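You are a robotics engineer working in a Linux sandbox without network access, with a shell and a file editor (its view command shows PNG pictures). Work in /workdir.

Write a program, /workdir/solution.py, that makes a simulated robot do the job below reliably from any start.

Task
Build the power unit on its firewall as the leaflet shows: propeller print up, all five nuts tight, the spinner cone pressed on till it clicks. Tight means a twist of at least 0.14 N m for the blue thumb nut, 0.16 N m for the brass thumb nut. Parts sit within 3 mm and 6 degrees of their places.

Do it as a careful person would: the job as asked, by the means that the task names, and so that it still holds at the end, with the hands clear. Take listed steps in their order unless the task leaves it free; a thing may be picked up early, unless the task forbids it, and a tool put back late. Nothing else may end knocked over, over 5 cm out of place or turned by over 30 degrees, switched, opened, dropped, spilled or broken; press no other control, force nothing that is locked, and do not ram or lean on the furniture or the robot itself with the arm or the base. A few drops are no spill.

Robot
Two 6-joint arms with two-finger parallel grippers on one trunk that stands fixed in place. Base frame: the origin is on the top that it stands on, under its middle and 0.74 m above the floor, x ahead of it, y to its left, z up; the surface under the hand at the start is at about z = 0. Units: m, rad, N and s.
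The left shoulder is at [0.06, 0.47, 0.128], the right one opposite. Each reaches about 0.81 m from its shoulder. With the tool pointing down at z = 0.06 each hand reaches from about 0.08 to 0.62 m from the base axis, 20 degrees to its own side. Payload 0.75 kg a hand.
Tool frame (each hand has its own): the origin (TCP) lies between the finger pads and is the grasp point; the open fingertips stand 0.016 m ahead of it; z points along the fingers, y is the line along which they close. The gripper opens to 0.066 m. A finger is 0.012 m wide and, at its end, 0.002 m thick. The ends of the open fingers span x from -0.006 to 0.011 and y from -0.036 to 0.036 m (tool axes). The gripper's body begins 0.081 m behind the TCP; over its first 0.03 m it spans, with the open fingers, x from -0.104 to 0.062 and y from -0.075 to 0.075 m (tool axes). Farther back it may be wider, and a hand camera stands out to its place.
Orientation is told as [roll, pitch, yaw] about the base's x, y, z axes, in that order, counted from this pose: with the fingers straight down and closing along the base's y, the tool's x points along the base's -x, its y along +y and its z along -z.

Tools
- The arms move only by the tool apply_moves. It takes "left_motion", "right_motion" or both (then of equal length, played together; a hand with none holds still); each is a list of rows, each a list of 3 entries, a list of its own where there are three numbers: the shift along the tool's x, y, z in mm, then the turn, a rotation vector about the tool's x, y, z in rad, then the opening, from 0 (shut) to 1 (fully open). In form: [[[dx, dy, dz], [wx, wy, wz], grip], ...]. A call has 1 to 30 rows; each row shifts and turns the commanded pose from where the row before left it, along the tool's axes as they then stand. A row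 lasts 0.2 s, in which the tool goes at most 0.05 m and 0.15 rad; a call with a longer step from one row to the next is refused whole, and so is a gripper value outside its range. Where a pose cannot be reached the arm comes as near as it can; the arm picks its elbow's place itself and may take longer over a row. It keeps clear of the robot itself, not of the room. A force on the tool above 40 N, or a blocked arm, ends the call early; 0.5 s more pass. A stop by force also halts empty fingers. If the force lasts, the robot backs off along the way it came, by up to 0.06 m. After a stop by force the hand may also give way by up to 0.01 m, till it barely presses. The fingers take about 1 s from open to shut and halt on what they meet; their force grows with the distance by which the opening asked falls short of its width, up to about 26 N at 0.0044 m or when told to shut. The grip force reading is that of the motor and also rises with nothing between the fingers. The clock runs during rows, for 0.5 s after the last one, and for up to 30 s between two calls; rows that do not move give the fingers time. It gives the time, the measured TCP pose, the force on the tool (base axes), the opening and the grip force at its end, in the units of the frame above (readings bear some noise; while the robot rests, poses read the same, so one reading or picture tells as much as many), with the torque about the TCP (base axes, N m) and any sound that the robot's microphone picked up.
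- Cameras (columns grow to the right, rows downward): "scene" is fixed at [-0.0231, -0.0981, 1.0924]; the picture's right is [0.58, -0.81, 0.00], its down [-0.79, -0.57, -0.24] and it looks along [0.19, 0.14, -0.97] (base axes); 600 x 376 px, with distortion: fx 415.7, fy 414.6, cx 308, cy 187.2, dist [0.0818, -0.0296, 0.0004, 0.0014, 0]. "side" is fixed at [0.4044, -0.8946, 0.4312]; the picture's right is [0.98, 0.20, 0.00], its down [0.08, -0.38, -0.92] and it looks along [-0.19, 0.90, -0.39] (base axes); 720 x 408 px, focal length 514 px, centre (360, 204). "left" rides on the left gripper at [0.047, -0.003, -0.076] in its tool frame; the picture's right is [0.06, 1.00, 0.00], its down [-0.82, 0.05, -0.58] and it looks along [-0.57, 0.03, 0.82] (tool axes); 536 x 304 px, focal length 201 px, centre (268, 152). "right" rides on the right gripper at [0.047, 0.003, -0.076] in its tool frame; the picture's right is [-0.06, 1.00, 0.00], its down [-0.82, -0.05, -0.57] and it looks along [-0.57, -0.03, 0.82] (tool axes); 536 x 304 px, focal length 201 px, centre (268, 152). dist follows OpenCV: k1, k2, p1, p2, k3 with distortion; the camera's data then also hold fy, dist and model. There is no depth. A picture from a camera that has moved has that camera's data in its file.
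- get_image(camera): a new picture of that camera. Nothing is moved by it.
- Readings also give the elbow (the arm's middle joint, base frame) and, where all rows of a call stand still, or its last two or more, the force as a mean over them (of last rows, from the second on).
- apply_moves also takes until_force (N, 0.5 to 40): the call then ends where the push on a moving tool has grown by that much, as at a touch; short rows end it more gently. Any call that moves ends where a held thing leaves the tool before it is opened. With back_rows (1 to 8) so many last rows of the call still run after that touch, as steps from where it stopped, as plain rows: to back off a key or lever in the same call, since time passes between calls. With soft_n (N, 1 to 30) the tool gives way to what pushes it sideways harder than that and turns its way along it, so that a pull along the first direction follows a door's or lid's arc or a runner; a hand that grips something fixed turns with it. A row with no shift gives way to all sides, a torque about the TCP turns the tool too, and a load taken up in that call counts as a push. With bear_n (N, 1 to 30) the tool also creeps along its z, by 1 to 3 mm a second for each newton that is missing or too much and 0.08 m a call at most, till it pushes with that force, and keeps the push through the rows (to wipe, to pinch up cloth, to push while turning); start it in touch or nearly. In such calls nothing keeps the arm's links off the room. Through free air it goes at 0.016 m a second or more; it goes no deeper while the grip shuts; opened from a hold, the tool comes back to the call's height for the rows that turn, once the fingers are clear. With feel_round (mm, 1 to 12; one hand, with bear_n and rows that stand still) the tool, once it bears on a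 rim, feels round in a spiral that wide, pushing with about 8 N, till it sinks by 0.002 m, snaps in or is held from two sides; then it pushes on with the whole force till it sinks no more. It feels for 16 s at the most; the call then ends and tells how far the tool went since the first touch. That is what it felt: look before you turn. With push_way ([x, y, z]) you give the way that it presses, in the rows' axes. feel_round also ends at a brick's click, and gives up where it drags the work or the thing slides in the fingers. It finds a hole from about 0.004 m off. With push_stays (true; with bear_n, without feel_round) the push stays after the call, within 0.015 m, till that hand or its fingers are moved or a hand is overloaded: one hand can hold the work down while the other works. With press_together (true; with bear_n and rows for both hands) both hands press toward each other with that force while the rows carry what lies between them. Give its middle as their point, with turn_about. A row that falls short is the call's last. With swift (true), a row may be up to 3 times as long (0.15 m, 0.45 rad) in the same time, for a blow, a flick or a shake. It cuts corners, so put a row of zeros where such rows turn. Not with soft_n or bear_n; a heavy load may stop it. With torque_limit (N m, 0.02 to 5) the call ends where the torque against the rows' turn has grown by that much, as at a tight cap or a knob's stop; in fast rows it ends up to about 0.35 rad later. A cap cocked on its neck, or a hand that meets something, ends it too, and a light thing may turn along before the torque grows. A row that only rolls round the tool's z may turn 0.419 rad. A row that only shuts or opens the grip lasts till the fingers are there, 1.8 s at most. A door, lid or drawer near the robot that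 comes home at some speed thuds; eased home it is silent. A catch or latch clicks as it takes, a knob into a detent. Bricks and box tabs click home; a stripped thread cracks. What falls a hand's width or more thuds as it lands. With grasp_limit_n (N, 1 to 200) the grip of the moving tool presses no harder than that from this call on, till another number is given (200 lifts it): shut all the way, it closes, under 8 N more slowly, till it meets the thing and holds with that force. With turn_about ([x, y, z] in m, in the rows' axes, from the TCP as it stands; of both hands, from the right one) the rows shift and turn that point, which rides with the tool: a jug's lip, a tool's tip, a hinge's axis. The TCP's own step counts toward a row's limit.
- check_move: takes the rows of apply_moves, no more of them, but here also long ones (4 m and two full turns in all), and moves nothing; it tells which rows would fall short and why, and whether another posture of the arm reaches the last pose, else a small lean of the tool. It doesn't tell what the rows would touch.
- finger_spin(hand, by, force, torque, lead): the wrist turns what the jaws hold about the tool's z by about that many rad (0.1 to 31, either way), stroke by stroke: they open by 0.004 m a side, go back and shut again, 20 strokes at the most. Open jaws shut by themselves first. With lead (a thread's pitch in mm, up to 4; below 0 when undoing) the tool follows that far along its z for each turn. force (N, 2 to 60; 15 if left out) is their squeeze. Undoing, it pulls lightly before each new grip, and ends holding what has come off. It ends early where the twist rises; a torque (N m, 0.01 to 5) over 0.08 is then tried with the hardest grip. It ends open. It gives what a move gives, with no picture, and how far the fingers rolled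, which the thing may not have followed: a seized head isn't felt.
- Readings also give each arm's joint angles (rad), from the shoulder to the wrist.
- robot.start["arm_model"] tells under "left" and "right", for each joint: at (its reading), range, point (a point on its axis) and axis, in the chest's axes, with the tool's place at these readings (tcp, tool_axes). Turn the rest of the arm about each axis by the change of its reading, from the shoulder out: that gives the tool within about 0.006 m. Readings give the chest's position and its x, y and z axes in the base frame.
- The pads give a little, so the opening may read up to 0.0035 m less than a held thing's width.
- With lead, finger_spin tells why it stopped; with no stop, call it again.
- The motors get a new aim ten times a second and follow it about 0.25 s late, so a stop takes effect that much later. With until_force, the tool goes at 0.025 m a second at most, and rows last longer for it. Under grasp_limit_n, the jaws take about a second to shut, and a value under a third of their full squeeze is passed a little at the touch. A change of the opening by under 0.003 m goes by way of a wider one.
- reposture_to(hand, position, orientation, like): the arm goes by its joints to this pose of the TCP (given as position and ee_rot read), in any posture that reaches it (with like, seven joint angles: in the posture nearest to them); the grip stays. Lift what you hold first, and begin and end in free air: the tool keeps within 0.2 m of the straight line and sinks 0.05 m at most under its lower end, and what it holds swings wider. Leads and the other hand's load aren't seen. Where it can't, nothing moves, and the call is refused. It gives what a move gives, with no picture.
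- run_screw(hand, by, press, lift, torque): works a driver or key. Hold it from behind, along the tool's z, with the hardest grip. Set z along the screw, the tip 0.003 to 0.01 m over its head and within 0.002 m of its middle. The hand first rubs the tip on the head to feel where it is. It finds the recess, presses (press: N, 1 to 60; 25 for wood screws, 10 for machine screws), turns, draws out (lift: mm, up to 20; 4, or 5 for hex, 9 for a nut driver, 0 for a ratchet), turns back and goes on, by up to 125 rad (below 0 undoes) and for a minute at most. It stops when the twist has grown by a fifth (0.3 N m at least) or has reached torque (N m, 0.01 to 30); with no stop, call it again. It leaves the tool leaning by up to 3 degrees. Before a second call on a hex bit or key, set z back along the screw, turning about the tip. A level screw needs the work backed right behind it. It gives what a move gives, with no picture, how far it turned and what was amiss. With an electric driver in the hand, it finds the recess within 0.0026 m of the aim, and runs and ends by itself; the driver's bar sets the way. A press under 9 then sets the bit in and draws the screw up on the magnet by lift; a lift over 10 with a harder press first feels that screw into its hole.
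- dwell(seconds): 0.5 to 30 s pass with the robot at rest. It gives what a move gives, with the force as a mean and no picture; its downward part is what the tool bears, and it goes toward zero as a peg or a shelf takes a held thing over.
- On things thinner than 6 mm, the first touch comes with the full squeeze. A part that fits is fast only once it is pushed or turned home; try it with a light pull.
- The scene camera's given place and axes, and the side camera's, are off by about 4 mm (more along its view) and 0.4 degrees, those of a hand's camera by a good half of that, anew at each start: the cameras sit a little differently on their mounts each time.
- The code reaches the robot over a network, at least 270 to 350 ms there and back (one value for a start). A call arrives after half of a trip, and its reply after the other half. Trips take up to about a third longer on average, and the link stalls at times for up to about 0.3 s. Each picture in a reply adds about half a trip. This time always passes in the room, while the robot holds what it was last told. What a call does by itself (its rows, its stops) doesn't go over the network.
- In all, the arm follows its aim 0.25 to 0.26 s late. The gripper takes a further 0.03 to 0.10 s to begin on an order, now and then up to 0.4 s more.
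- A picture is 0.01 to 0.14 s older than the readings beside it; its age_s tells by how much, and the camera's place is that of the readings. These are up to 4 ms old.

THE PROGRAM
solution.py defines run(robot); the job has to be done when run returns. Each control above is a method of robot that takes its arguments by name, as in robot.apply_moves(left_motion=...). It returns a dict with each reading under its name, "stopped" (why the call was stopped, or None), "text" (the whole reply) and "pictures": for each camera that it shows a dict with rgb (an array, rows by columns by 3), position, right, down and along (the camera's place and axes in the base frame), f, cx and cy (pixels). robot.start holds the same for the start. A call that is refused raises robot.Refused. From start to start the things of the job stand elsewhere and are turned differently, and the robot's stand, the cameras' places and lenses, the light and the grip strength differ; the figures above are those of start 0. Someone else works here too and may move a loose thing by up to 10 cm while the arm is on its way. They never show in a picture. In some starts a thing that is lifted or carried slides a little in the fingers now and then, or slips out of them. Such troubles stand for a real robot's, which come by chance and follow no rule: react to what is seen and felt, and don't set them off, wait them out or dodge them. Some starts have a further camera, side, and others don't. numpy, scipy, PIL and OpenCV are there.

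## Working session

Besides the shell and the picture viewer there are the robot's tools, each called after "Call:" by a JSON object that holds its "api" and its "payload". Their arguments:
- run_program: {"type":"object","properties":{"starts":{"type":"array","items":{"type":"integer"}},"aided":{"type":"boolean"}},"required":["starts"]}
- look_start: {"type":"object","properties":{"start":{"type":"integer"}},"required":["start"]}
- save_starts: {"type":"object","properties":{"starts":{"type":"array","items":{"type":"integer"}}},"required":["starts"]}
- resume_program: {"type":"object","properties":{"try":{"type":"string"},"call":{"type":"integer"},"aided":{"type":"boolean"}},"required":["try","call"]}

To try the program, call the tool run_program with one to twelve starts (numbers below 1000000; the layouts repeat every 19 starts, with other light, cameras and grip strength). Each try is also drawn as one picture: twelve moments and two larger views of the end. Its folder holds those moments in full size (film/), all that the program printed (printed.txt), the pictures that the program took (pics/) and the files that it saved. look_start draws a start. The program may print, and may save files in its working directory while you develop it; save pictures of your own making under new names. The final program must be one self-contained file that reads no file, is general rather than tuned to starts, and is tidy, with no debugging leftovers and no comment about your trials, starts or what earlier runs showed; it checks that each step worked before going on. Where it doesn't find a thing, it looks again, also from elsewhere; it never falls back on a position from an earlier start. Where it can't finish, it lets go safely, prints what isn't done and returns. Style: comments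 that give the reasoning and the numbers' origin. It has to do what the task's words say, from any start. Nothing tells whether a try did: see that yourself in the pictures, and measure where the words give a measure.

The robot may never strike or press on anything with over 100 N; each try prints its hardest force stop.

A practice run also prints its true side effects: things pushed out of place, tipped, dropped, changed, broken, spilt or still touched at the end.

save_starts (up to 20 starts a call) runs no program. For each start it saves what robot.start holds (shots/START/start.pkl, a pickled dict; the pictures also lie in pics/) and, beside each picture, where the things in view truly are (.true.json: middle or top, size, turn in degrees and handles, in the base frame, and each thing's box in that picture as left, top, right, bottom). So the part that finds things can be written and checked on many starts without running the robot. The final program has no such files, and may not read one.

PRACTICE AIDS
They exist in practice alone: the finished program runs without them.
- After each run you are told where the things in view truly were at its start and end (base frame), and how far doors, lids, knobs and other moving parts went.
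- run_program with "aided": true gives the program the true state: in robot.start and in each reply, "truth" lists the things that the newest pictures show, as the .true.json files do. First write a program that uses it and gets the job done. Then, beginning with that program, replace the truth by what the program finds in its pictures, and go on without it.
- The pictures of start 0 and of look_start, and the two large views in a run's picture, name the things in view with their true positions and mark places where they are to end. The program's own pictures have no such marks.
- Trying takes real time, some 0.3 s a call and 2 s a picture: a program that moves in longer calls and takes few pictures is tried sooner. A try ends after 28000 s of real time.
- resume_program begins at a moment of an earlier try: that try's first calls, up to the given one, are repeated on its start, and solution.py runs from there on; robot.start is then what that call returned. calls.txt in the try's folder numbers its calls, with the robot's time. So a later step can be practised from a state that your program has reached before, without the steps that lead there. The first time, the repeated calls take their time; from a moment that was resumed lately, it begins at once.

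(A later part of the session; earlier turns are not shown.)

Call:
{"api": "run_program", "payload": {"starts": [224,225,226,227,228,229,230,231,232,233,234,243], "aided": false}}

```text
start 224: the program ran to its end; ended at 1934 s after 970 calls; force stops 0; side effects: none; picture: runs/027_start224/film.png
truly, at the start (base frame, m): motor spacer middle [0.173, 0.214, 0.006], turned 90.0 degrees; motor spacer middle [0.184, 0.353, 0.013], turned -46.0 degrees; motor spacer middle [0.244, 0.382, 0.025], turned -101.0 degrees; motor spacer middle [0.52, 0.124, 0.025], turned -152.0 degrees; electric motor middle [0.479, 0.238, 0.051], turned 7.0 degrees; spinner backplate middle [0.267, -0.06, 0.024], turned -90.0 degrees; wooden propeller middle [0.447, -0.17, 0.028], turned -84.0 degrees; propeller washer middle [0.267, -0.145, 0.024], turned -90.0 degrees; blue thumb nut middle [0.231, 0.419, 0.018], turned 156.0 degrees; blue thumb nut middle [0.307, 0.281, 0.018], turned 94.0 degrees; blue thumb nut middle [0.472, 0.104, 0.018], turned 96.0 degrees; blue thumb nut middle [0.406, 0.371, 0.018], turned -43.0 degrees; brass thumb nut middle [0.352, -0.044, 0.018], turned -176.0 degrees; spinner cone middle [0.362, -0.156, 0.04], turned 168.0 degrees; firewall stand middle [0.377, 0.09, 0.044], turned -90.0 degrees; power unit project board middle [0.357, 0.09, 0.014], turned -90.0 degrees
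truly, at the end (base frame, m): motor spacer middle [0.339, 0.053, 0.046], turned -63.0 degrees; motor spacer middle [0.415, 0.127, 0.046], turned -22.0 degrees; motor spacer middle [0.34, 0.128, 0.046], turned -138.0 degrees; motor spacer middle [0.414, 0.053, 0.046], turned 180.0 degrees; electric motor middle [0.377, 0.09, 0.098], turned 0.0 degrees; spinner backplate middle [0.377, 0.09, 0.105], turned -74.0 degrees; wooden propeller middle [0.377, 0.09, 0.112], turned -89.0 degrees; propeller washer middle [0.377, 0.09, 0.119], turned -127.0 degrees; blue thumb nut middle [0.34, 0.127, 0.069], turned 98.0 degrees; blue thumb nut middle [0.34, 0.053, 0.069], turned 73.0 degrees; blue thumb nut middle [0.414, 0.053, 0.069], turned 28.0 degrees; blue thumb nut middle [0.414, 0.127, 0.069], turned -114.0 degrees; brass thumb nut middle [0.377, 0.09, 0.127], turned 124.0 degrees; spinner cone middle [0.377, 0.09, 0.135], turned 89.0 degrees; white signal plug middle [0.387, -0.692, 0.005], turned -90.0 degrees; white signal lead middle [0.28, -0.72, 0.002]
the washer does not go on; trying again
The power unit is built.

start 225: the program ran to its end; ended at 1872 s after 944 calls; force stops 0; side effects: none; picture: runs/027_start225/film.png
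truly, at the start (base frame, m): motor spacer middle [0.12, 0.104, 0.013], turned -90.0 degrees; motor spacer middle [0.311, 0.427, 0.025], turned -114.0 degrees; motor spacer middle [0.132, -0.032, 0.013], turned 8.0 degrees; motor spacer middle [0.131, -0.212, 0.013], turned -128.0 degrees; electric motor middle [0.463, 0.272, 0.051], turned 170.0 degrees; spinner backplate middle [0.217, -0.16, 0.024], turned -90.0 degrees; wooden propeller middle [0.397, -0.27, 0.028], turned -84.0 degrees; propeller washer middle [0.217, -0.245, 0.024], turned -90.0 degrees; blue thumb nut middle [0.483, 0.393, 0.006], turned -177.0 degrees; blue thumb nut middle [0.175, 0.255, 0.018], turned 84.0 degrees; blue thumb nut middle [0.255, 0.268, 0.018], turned -107.0 degrees; blue thumb nut middle [0.196, 0.186, 0.018], turned -130.0 degrees; brass thumb nut middle [0.322, -0.215, 0.018], turned 140.0 degrees; spinner cone middle [0.382, -0.571, 0.019], turned 104.0 degrees; firewall stand middle [0.327, -0.01, 0.044], turned -90.0 degrees; power unit project board middle [0.307, -0.01, 0.014], turned -90.0 degrees
truly, at the end (base frame, m): motor spacer middle [0.364, 0.027, 0.046], turned -58.0 degrees; motor spacer middle [0.289, 0.027, 0.046], turned -162.0 degrees; motor spacer middle [0.363, -0.047, 0.046], turned -59.0 degrees; motor spacer middle [0.29, -0.047, 0.046], turned -73.0 degrees; electric motor middle [0.327, -0.011, 0.098], turned -180.0 degrees; spinner backplate middle [0.326, -0.01, 0.105], turned -92.0 degrees; wooden propeller middle [0.326, -0.011, 0.112], turned -91.0 degrees; propeller washer middle [0.326, -0.011, 0.119], turned -89.0 degrees; blue thumb nut middle [0.289, 0.027, 0.069], turned 95.0 degrees; blue thumb nut middle [0.363, 0.027,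 0.069], turned 69.0 degrees; blue thumb nut middle [0.363, -0.047, 0.069], turned 6.0 degrees; blue thumb nut middle [0.289, -0.047, 0.069], turned 166.0 degrees; brass thumb nut middle [0.327, -0.011, 0.127], turned 164.0 degrees; spinner cone middle [0.382, -0.571, 0.019], turned 104.0 degrees; white signal plug middle [0.337, -0.792, 0.005], turned -90.0 degrees; white signal lead middle [0.23, -0.82, 0.002]
Stopped: a cone was not found.
Not done: cone.

start 226: the program ran to its end; ended at 1628 s after 876 calls; force stops 0; side effects: none; picture: runs/027_start226/film.png
truly, at the start (base frame, m): motor spacer middle [0.344, 0.313, 0.025], turned 8.0 degrees; motor spacer middle [0.501, 0.296, 0.025], turned 165.0 degrees; motor spacer middle [0.237, -0.037, 0.025], turned 93.0 degrees; motor spacer middle [0.359, -0.222, 0.025], turned 137.0 degrees; electric motor middle [0.252, 0.344, 0.051], turned 2.0 degrees; spinner backplate middle [0.267, -0.21, 0.024], turned -90.0 degrees; wooden propeller middle [0.447, -0.32, 0.028], turned -84.0 degrees; propeller washer middle [0.267, -0.295, 0.024], turned -90.0 degrees; blue thumb nut middle [0.269, 0.019, 0.018], turned -39.0 degrees; blue thumb nut middle [0.287, 0.135, 0.018], turned 54.0 degrees; blue thumb nut middle [0.227, 0.227, 0.018], turned -137.0 degrees; blue thumb nut middle [0.248, 0.096, 0.018], turned 85.0 degrees; brass thumb nut middle [0.219, -0.087, 0.018], turned 133.0 degrees; spinner cone middle [0.237, -0.457, 0.04], turned -73.0 degrees; firewall stand middle [0.377, -0.06, 0.044], turned -90.0 degrees; power unit project board middle [0.357, -0.06, 0.014], turned -90.0 degrees
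truly, at the end (base frame, m): motor spacer middle [0.413, -0.023, 0.046], turned -72.0 degrees; motor spacer middle [0.34, -0.024, 0.046], turned 130.0 degrees; motor spacer middle [0.414, -0.098, 0.046], turned 75.0 degrees; motor spacer middle [0.339, -0.098, 0.046], turned 160.0 degrees; electric motor middle [0.377, -0.061, 0.098], turned 90.0 degrees; spinner backplate middle [0.377, -0.06, 0.105], turned -100.0 degrees; wooden propeller middle [0.378, -0.061, 0.112], turned -90.0 degrees; propeller washer middle [0.378, -0.061, 0.119], turned -78.0 degrees; blue thumb nut middle [0.339, -0.097, 0.069], turned -62.0 degrees; blue thumb nut middle [0.34, -0.023, 0.069], turned -30.0 degrees; blue thumb nut middle [0.414, -0.024, 0.069], turned 51.0 degrees; blue thumb nut middle [0.413, -0.098, 0.069], turned 43.0 degrees; brass thumb nut middle [0.377, -0.061, 0.127], turned 84.0 degrees; spinner cone middle [0.377, -0.06, 0.135], turned -89.0 degrees; firewall stand middle [0.377, -0.061, 0.044], turned -90.0 degrees; power unit project board middle [0.357, -0.06, 0.014], turned -90.0 degrees
the brass nut is not where it was seen; trying again
The power unit is built.

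start 227: the program ran to its end; ended at 1682 s after 857 calls; force stops 0; side effects: none; picture: runs/027_start227/film.png
truly, at the start (base frame, m): motor spacer middle [0.182, -0.012, 0.013], turned -135.0 degrees; motor spacer middle [0.31, 0.144, 0.025], turned 100.0 degrees; motor spacer middle [0.193, -0.125, 0.025], turned 176.0 degrees; motor spacer middle [0.193, -0.224, 0.025], turned 176.0 degrees; electric motor middle [0.201, 0.061, 0.051], turned 175.0 degrees; spinner backplate middle [0.267, -0.21, 0.024], turned -90.0 degrees; wooden propeller middle [0.447, -0.32, 0.028], turned -84.0 degrees; propeller washer middle [0.267, -0.295, 0.024], turned -90.0 degrees; blue thumb nut middle [0.308, 0.069, 0.018], turned 30.0 degrees; blue thumb nut middle [0.47, 0.372, 0.018], turned -101.0 degrees; blue thumb nut middle [0.334, 0.336, 0.018], turned 138.0 degrees; blue thumb nut middle [0.384, 0.322, 0.018], turned -82.0 degrees; brass thumb nut middle [0.207, -0.337, 0.018], turned 178.0 degrees; spinner cone middle [0.302, -0.414, 0.04], turned 111.0 degrees; firewall stand middle [0.377, -0.06, 0.044], turned -90.0 degrees; power unit project board middle [0.357, -0.06, 0.014], turned -90.0 degrees
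truly, at the end (base frame, m): motor spacer middle [0.339, -0.024, 0.046], turned -80.0 degrees; motor spacer middle [0.413, -0.024, 0.046], turned 91.0 degrees; motor spacer middle [0.414, -0.097, 0.046], turned 147.0 degrees; motor spacer middle [0.339, -0.098, 0.046], turned 174.0 degrees; electric motor middle [0.376, -0.061, 0.098], turned -180.0 degrees; spinner backplate middle [0.376, -0.061, 0.105], turned -88.0 degrees; wooden propeller middle [0.376, -0.061, 0.112], turned -90.0 degrees; blue thumb nut middle [0.339, -0.098, 0.069], turned -22.0 degrees; blue thumb nut middle [0.338, -0.024, 0.069], turned 172.0 degrees; blue thumb nut middle [0.412, -0.023, 0.069], turned -176.0 degrees; blue thumb nut middle [0.413, -0.097, 0.069], turned 148.0 degrees; spinner cone middle [0.376, -0.061, 0.135], turned -89.0 degrees; firewall stand middle [0.376, -0.061, 0.044], turned -89.0 degrees; power unit project board middle [0.357, -0.06, 0.014], turned -90.0 degrees
The power unit is built.

start 228: the program ran to its end; ended at 1852 s after 910 calls; force stops 0; side effects: none; picture: runs/027_start228/film.png
truly, at the start (base frame, m): motor spacer middle [0.246, 0.132, 0.025], turned 102.0 degrees; motor spacer middle [0.29, 0.3, 0.025], turned 58.0 degrees; motor spacer middle [0.3, 0.368, 0.025], turned -179.0 degrees; motor spacer middle [0.17, 0.372, 0.025], turned 148.0 degrees; electric motor middle [0.345, 0.21, 0.051], turned -168.0 degrees; spinner backplate middle [0.217, -0.16, 0.024], turned -90.0 degrees; wooden propeller middle [0.397, -0.27, 0.028], turned -84.0 degrees; propeller washer middle [0.217, -0.245, 0.024], turned -90.0 degrees; blue thumb nut middle [0.13, 0.196, 0.01], turned 91.0 degrees; blue thumb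 nut middle [0.201, 0.338, 0.018], turned -13.0 degrees; blue thumb nut middle [0.436, 0.349, 0.018], turned 168.0 degrees; blue thumb nut middle [0.427, 0.242, 0.018], turned -144.0 degrees; brass thumb nut middle [0.191, -0.38, 0.018], turned 14.0 degrees; spinner cone middle [0.017, -0.271, 0.019], turned 56.0 degrees; firewall stand middle [0.327, -0.01, 0.044], turned -90.0 degrees; power unit project board middle [0.307, -0.01, 0.014], turned -90.0 degrees
truly, at the end (base frame, m): motor spacer middle [0.289, -0.048, 0.046], turned 93.0 degrees; motor spacer middle [0.364, -0.047, 0.046], turned -85.0 degrees; motor spacer middle [0.364, 0.027, 0.046], turned 146.0 degrees; motor spacer middle [0.289, 0.027, 0.046], turned 94.0 degrees; electric motor middle [0.326, -0.01, 0.098], turned -180.0 degrees; spinner backplate middle [0.326, -0.01, 0.105], turned -93.0 degrees; wooden propeller middle [0.326, -0.01, 0.112], turned -89.0 degrees; propeller washer middle [0.326, -0.01, 0.119], turned -83.0 degrees; blue thumb nut middle [0.363, -0.047, 0.069], turned 25.0 degrees; blue thumb nut middle [0.289, 0.027, 0.069], turned -54.0 degrees; blue thumb nut middle [0.363, 0.027, 0.069], turned 74.0 degrees; blue thumb nut middle [0.289, -0.047, 0.069], turned 156.0 degrees; brass thumb nut middle [0.326, -0.01, 0.127], turned -88.0 degrees; spinner cone middle [0.326, -0.01, 0.135], turned 91.0 degrees; white signal plug middle [0.337, -0.792, 0.005], turned -90.0 degrees; white signal lead middle [0.231, -0.82, 0.002]
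the spacer is not where it was seen; trying again
The power unit is built.

start 229: the program ran to its end; ended at 1807 s after 964 calls; force stops 0; side effects: none; picture: runs/027_start229/film.png
truly, at the start (base frame, m): motor spacer middle [0.167, 0.084, 0.013], turned -137.0 degrees; motor spacer middle [0.195, 0.402, 0.025], turned 95.0 degrees; motor spacer middle [0.519, 0.35, 0.025], turned -106.0 degrees; motor spacer middle [0.395, -0.143, 0.025], turned 50.0 degrees; electric motor middle [0.462, 0.259, 0.051], turned 163.0 degrees; spinner backplate middle [0.267, -0.11, 0.024], turned -90.0 degrees; wooden propeller middle [0.447, -0.22, 0.028], turned -84.0 degrees; propeller washer middle [0.267, -0.195, 0.024], turned -90.0 degrees; blue thumb nut middle [0.309, 0.296, 0.018], turned -145.0 degrees; blue thumb nut middle [0.491, 0.422, 0.018], turned 153.0 degrees; blue thumb nut middle [0.257, 0.21, 0.018], turned 113.0 degrees; blue thumb nut middle [0.248, 0.296, 0.018], turned -20.0 degrees; brass thumb nut middle [0.383, -0.399, 0.018], turned -74.0 degrees; spinner cone middle [0.167, -0.218, 0.028], turned -2.0 degrees; firewall stand middle [0.377, 0.04, 0.044], turned -90.0 degrees; power unit project board middle [0.357, 0.04, 0.014], turned -90.0 degrees
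truly, at the end (base frame, m): motor spacer middle [0.338, 0.002, 0.046], turned -118.0 degrees; motor spacer middle [0.339, 0.077, 0.046], turned 103.0 degrees; motor spacer middle [0.414, 0.075, 0.046], turned -162.0 degrees; motor spacer middle [0.412, 0.001, 0.046], turned 51.0 degrees; electric motor middle [0.376, 0.039, 0.098], turned 179.0 degrees; spinner backplate middle [0.375, 0.039, 0.105], turned -77.0 degrees; wooden propeller middle [0.376, 0.039, 0.112], turned 88.0 degrees; propeller washer middle [0.376, 0.039, 0.119], turned -19.0 degrees; blue thumb nut middle [0.338, 0.003, 0.069], turned -170.0 degrees; blue thumb nut middle [0.34, 0.077, 0.069], turned 81.0 degrees; blue thumb nut middle [0.412, 0.001, 0.069], turned 151.0 degrees; blue thumb nut middle [0.414, 0.075, 0.069], turned -74.0 degrees; brass thumb nut middle [0.376, 0.039, 0.127], turned 57.0 degrees; spinner cone middle [0.375, 0.039, 0.135], turned -91.0 degrees; white signal plug middle [0.387, -0.742, 0.005], turned -90.0 degrees; white signal lead middle [0.28, -0.77, 0.002]
the right arm can't follow a straight line; trying again
The power unit is built.

start 230: the program ran to its end; ended at 1676 s after 850 calls; force stops 0; side effects: none; picture: runs/027_start230/film.png
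truly, at the start (base frame, m): motor spacer middle [0.126, 0.198, 0.013], turned -66.0 degrees; motor spacer middle [0.204, 0.343, 0.025], turned 140.0 degrees; motor spacer middle [0.235, 0.134, 0.025], turned -46.0 degrees; motor spacer middle [0.45, 0.058, 0.025], turned 57.0 degrees; electric motor middle [0.143, -0.003, 0.051], turned -132.0 degrees; spinner backplate middle [0.217, -0.16, 0.024], turned -90.0 degrees; wooden propeller middle [0.397, -0.27, 0.028], turned -84.0 degrees; propeller washer middle [0.217, -0.245, 0.024], turned -90.0 degrees; blue thumb nut middle [0.43, 0.259, 0.018], turned 93.0 degrees; blue thumb nut middle [0.22, 0.27, 0.018], turned 136.0 degrees; blue thumb nut middle [0.274, 0.326, 0.018], turned -35.0 degrees; blue thumb nut middle [0.44, 0.0, 0.018], turned -51.0 degrees; brass thumb nut middle [0.284, -0.134, 0.018], turned 29.0 degrees; spinner cone middle [0.236, -0.458, 0.035], turned -7.0 degrees; firewall stand middle [0.327, -0.01, 0.044], turned -90.0 degrees; power unit project board middle [0.307, -0.01, 0.014], turned -90.0 degrees
truly, at the end (base frame, m): motor spacer middle [0.363, 0.026, 0.046], turned -101.0 degrees; motor spacer middle [0.289, 0.027, 0.046], turned 123.0 degrees; motor spacer middle [0.363, -0.048, 0.046], turned -37.0 degrees; motor spacer middle [0.289, -0.048, 0.046], turned 49.0 degrees; electric motor middle [0.326, -0.01, 0.098], turned -180.0 degrees; spinner backplate middle [0.326, -0.01, 0.105], turned -90.0 degrees; wooden propeller middle [0.326, -0.01, 0.112], turned -89.0 degrees; propeller washer middle [0.327, -0.01, 0.119], turned -84.0 degrees; blue thumb nut middle [0.363, -0.047, 0.069], turned 62.0 degrees; blue thumb nut middle [0.363, 0.027, 0.069], turned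 81.0 degrees; blue thumb nut middle [0.289, 0.027, 0.069], turned -88.0 degrees; blue thumb nut middle [0.289, -0.047, 0.069], turned -53.0 degrees; brass thumb nut middle [0.326, -0.01, 0.127], turned 44.0 degrees; spinner cone middle [0.326, -0.01, 0.135], turned 92.0 degrees; white signal plug middle [0.337, -0.792, 0.005], turned -90.0 degrees; white signal lead middle [0.231, -0.82, 0.002]
The power unit is built.

start 231: the program ran to its end; ended at 1542 s after 816 calls; force stops 0; side effects: none; picture: runs/027_start231/film.png
truly, at the start (base frame, m): motor spacer middle [0.146, 0.159, 0.025], turned -66.0 degrees; motor spacer middle [0.297, 0.387, 0.025], turned -163.0 degrees; motor spacer middle [0.167, 0.265, 0.025], turned 176.0 degrees; motor spacer middle [0.428, 0.323, 0.025], turned -157.0 degrees; electric motor middle [0.177, -0.007, 0.051], turned 11.0 degrees; spinner backplate middle [0.217, -0.16, 0.024], turned -90.0 degrees; wooden propeller middle [0.397, -0.27, 0.028], turned -84.0 degrees; propeller washer middle [0.217, -0.245, 0.024], turned -90.0 degrees; blue thumb nut middle [0.356, 0.124, 0.018], turned -73.0 degrees; blue thumb nut middle [0.274, 0.184, 0.018], turned 8.0 degrees; blue thumb nut middle [0.232, 0.357, 0.018], turned -74.0 degrees; blue thumb nut middle [0.467, 0.175, 0.018], turned -70.0 degrees; brass thumb nut middle [0.262, -0.269, 0.018], turned 96.0 degrees; spinner cone middle [0.217, -0.426, 0.04], turned -127.0 degrees; firewall stand middle [0.327, -0.01, 0.044], turned -90.0 degrees; power unit project board middle [0.307, -0.01, 0.014], turned -90.0 degrees
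truly, at the end (base frame, m): motor spacer middle [0.29, -0.047, 0.046], turned -59.0 degrees; motor spacer middle [0.289, 0.028, 0.046], turned 149.0 degrees; motor spacer middle [0.364, 0.027, 0.046], turned 180.0 degrees; motor spacer middle [0.364, -0.047, 0.046], turned 160.0 degrees; electric motor middle [0.327, -0.01, 0.098], turned 0.0 degrees; spinner backplate middle [0.327, -0.009, 0.105], turned -91.0 degrees; wooden propeller middle [0.327, -0.009, 0.112], turned -90.0 degrees; propeller washer middle [0.327, -0.009, 0.119], turned -81.0 degrees; blue thumb nut middle [0.29, -0.047, 0.069], turned -102.0 degrees; blue thumb nut middle [0.363, 0.028, 0.069], turned -40.0 degrees; blue thumb nut middle [0.289, 0.027, 0.069], turned -167.0 degrees; blue thumb nut middle [0.364, -0.046, 0.069], turned -143.0 degrees; brass thumb nut middle [0.327, -0.01, 0.127], turned 119.0 degrees; spinner cone middle [0.327, -0.009, 0.135], turned 90.0 degrees; white signal plug middle [0.337, -0.792, 0.005], turned -90.0 degrees; white signal lead middle [0.23, -0.82, 0.002]
The power unit is built.

start 232: the program ran to its end; ended at 1777 s after 908 calls; force stops 0; side effects: none; picture: runs/027_start232/film.png
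truly, at the start (base frame, m): motor spacer middle [0.335, 0.271, 0.025], turned -128.0 degrees; motor spacer middle [0.265, 0.312, 0.025], turned -88.0 degrees; motor spacer middle [0.439, 0.342, 0.025], turned -146.0 degrees; motor spacer middle [0.184, 0.015, 0.025], turned -98.0 degrees; electric motor middle [0.341, 0.16, 0.051], turned -44.0 degrees; spinner backplate middle [0.217, -0.16, 0.024], turned -90.0 degrees; wooden propeller middle [0.397, -0.27, 0.028], turned -84.0 degrees; propeller washer middle [0.217, -0.245, 0.024], turned -90.0 degrees; blue thumb nut middle [0.133, 0.334, 0.009], turned -15.0 degrees; blue thumb nut middle [0.459, 0.379, 0.018], turned -179.0 degrees; blue thumb nut middle [0.486, 0.443, 0.006], turned -56.0 degrees; blue thumb nut middle [0.357, 0.321, 0.018], turned 16.0 degrees; brass thumb nut middle [0.213, -0.4, 0.018], turned 12.0 degrees; spinner cone middle [0.324, -0.427, 0.04], turned -158.0 degrees; firewall stand middle [0.327, -0.01, 0.044], turned -90.0 degrees; power unit project board middle [0.307, -0.01, 0.014], turned -90.0 degrees
truly, at the end (base frame, m): motor spacer middle [0.289, 0.027, 0.046], turned -108.0 degrees; motor spacer middle [0.363, 0.028, 0.046], turned 179.0 degrees; motor spacer middle [0.289, -0.047, 0.046], turned -119.0 degrees; electric motor middle [0.326, -0.011, 0.098], turned -90.0 degrees; spinner backplate middle [0.326, -0.01, 0.105], turned -101.0 degrees; wooden propeller middle [0.327, -0.01, 0.112], turned -89.0 degrees; propeller washer middle [0.326, -0.01, 0.119], turned -89.0 degrees; blue thumb nut middle [0.289, 0.027, 0.069], turned -5.0 degrees; blue thumb nut middle [0.364, -0.047, 0.069], turned 127.0 degrees; blue thumb nut middle [0.363, 0.027, 0.069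], turned -141.0 degrees; blue thumb nut middle [0.29, -0.047, 0.069], turned -53.0 degrees; brass thumb nut middle [0.326, -0.011, 0.127], turned 167.0 degrees; spinner cone middle [0.326, -0.01, 0.135], turned -85.0 degrees; white signal plug middle [0.337, -0.792, 0.005], turned -90.0 degrees
The power unit is built.

start 233: the program ran to its end; ended at 1665 s after 860 calls; force stops 0; side effects: none; picture: runs/027_start233/film.png
truly, at the start (base frame, m): motor spacer middle [0.433, 0.403, 0.007], turned 180.0 degrees; motor spacer middle [0.257, -0.104, 0.025], turned -163.0 degrees; motor spacer middle [0.178, -0.119, 0.006], turned 90.0 degrees; motor spacer middle [0.201, 0.054, 0.025], turned -71.0 degrees; electric motor middle [0.382, 0.151, 0.051], turned 133.0 degrees; spinner backplate middle [0.267, -0.21, 0.024], turned -90.0 degrees; wooden propeller middle [0.447, -0.32, 0.028], turned -84.0 degrees; propeller washer middle [0.267, -0.295, 0.024], turned -90.0 degrees; blue thumb nut middle [0.195, 0.146, 0.018], turned -119.0 degrees; blue thumb nut middle [0.26, -0.069, 0.018], turned -141.0 degrees; blue thumb nut middle [0.511, 0.274, 0.018], turned -19.0 degrees; blue thumb nut middle [0.303, 0.051, 0.018], turned -108.0 degrees; brass thumb nut middle [0.322, -0.39, 0.018], turned -31.0 degrees; spinner cone middle [0.045, -0.302, 0.019], turned -35.0 degrees; firewall stand middle [0.377, -0.06, 0.044], turned -90.0 degrees; power unit project board middle [0.357, -0.06, 0.014], turned -90.0 degrees
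truly, at the end (base frame, m): motor spacer middle [0.414, -0.023, 0.046], turned 84.0 degrees; motor spacer middle [0.414, -0.097, 0.046], turned 175.0 degrees; motor spacer middle [0.34, -0.097, 0.046], turned 136.0 degrees; motor spacer middle [0.34, -0.022, 0.046], turned -85.0 degrees; electric motor middle [0.377, -0.06, 0.098], turned -180.0 degrees; spinner backplate middle [0.377, -0.06, 0.105], turned -85.0 degrees; wooden propeller middle [0.377, -0.06, 0.112], turned -90.0 degrees; propeller washer middle [0.377, -0.061, 0.119], turned -78.0 degrees; blue thumb nut middle [0.34, -0.023, 0.069], turned -132.0 degrees; blue thumb nut middle [0.34, -0.097, 0.069], turned -168.0 degrees; blue thumb nut middle [0.414, -0.023, 0.069], turned -110.0 degrees; blue thumb nut middle [0.414, -0.097, 0.069], turned -160.0 degrees; brass thumb nut middle [0.377, -0.06, 0.127], turned -42.0 degrees; spinner cone middle [0.377, -0.06, 0.135], turned 91.0 degrees; firewall stand middle [0.377, -0.06, 0.044], turned -90.0 degrees; power unit project board middle [0.357, -0.06, 0.014], turned -90.0 degrees
The power unit is built.

start 234: the program ran to its end; ended at 1742 s after 878 calls; force stops 0; side effects: none; picture: runs/027_start234/film.png
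truly, at the start (base frame, m): motor spacer middle [0.187, 0.283, 0.025], turned 142.0 degrees; motor spacer middle [0.279, 0.137, 0.025], turned 81.0 degrees; motor spacer middle [0.378, 0.443, 0.013], turned -123.0 degrees; motor spacer middle [0.157, 0.19, 0.025], turned 18.0 degrees; electric motor middle [0.114, 0.047, 0.047], turned -71.0 degrees; spinner backplate middle [0.217, -0.16, 0.024], turned -90.0 degrees; wooden propeller middle [0.397, -0.27, 0.028], turned -84.0 degrees; propeller washer middle [0.217, -0.245, 0.024], turned -90.0 degrees; blue thumb nut middle [0.277, 0.3, 0.018], turned 17.0 degrees; blue thumb nut middle [0.414, 0.297, 0.018], turned 82.0 degrees; blue thumb nut middle [0.432, 0.365, 0.018], turned -131.0 degrees; blue thumb nut middle [0.413, 0.439, 0.009], turned -151.0 degrees; brass thumb nut middle [0.168, -0.36, 0.018], turned 124.0 degrees; spinner cone middle [0.147, -0.221, 0.04], turned 1.0 degrees; firewall stand middle [0.327, -0.01, 0.044], turned -90.0 degrees; power unit project board middle [0.307, -0.01, 0.014], turned -90.0 degrees
truly, at the end (base frame, m): motor spacer middle [0.364, 0.027, 0.046], turned 140.0 degrees; motor spacer middle [0.29, -0.047, 0.046], turned 80.0 degrees; motor spacer middle [0.29, 0.027, 0.046], turned 156.0 degrees; motor spacer middle [0.364, -0.047, 0.046], turned -75.0 degrees; electric motor middle [0.327, -0.01, 0.098], turned 0.0 degrees; spinner backplate middle [0.327, -0.009, 0.105], turned -90.0 degrees; wooden propeller middle [0.328, -0.01, 0.112], turned -90.0 degrees; propeller washer middle [0.327, -0.011, 0.119], turned -91.0 degrees; blue thumb nut middle [0.364, -0.047, 0.069], turned -36.0 degrees; blue thumb nut middle [0.29, -0.047, 0.069], turned 33.0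 degrees; blue thumb nut middle [0.364, 0.027, 0.069], turned 157.0 degrees; blue thumb nut middle [0.29, 0.027, 0.069], turned -125.0 degrees; brass thumb nut middle [0.327, -0.01, 0.127], turned -103.0 degrees; spinner cone middle [0.327, -0.009, 0.135], turned 91.0 degrees
the spacer is not where it was seen; trying again
The power unit is built.

start 243: the program ran to its end; ended at 1824 s after 929 calls; force stops 0; side effects: none; picture: runs/027_start243/film.png
truly, at the start (base frame, m): motor spacer middle [0.173, 0.214, 0.006], turned 90.0 degrees; motor spacer middle [0.184, 0.353, 0.013], turned -46.0 degrees; motor spacer middle [0.244, 0.382, 0.025], turned -101.0 degrees; motor spacer middle [0.52, 0.124, 0.025], turned -152.0 degrees; electric motor middle [0.479, 0.238, 0.051], turned 7.0 degrees; spinner backplate middle [0.267, -0.06, 0.024], turned -90.0 degrees; wooden propeller middle [0.447, -0.17, 0.028], turned -84.0 degrees; propeller washer middle [0.267, -0.145, 0.024], turned -90.0 degrees; blue thumb nut middle [0.231, 0.419, 0.018], turned 156.0 degrees; blue thumb nut middle [0.307, 0.281, 0.018], turned 94.0 degrees; blue thumb nut middle [0.472, 0.104, 0.018], turned 96.0 degrees; blue thumb nut middle [0.406, 0.371, 0.018], turned -43.0 degrees; brass thumb nut middle [0.352, -0.044, 0.018], turned -176.0 degrees; spinner cone middle [0.362, -0.156, 0.04], turned 168.0 degrees; firewall stand middle [0.377, 0.09, 0.044], turned -90.0 degrees; power unit project board middle [0.357, 0.09, 0.014], turned -90.0 degrees
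truly, at the end (base frame, m): motor spacer middle [0.339, 0.054, 0.046], turned 151.0 degrees; motor spacer middle [0.415, 0.127, 0.046], turned -26.0 degrees; motor spacer middle [0.34, 0.128, 0.046], turned -138.0 degrees; motor spacer middle [0.414, 0.053, 0.046], turned 170.0 degrees; electric motor middle [0.376, 0.09, 0.098], turned 0.0 degrees; spinner backplate middle [0.376, 0.09, 0.105], turned -78.0 degrees; wooden propeller middle [0.377, 0.09, 0.112], turned -89.0 degrees; propeller washer middle [0.376, 0.09, 0.119], turned -90.0 degrees; blue thumb nut middle [0.34, 0.127, 0.069], turned 79.0 degrees; blue thumb nut middle [0.34, 0.053, 0.069], turned 90.0 degrees; blue thumb nut middle [0.414, 0.053, 0.069], turned 23.0 degrees; blue thumb nut middle [0.414, 0.127, 0.069], turned -117.0 degrees; brass thumb nut middle [0.376, 0.09, 0.127], turned 124.0 degrees; spinner cone middle [0.376, 0.09, 0.135], turned 88.0 degrees; white signal plug middle [0.387, -0.692, 0.005], turned -90.0 degrees; white signal lead middle [0.28, -0.72, 0.002]
the blue nut is not where it was seen; trying again
The power unit is built.
```

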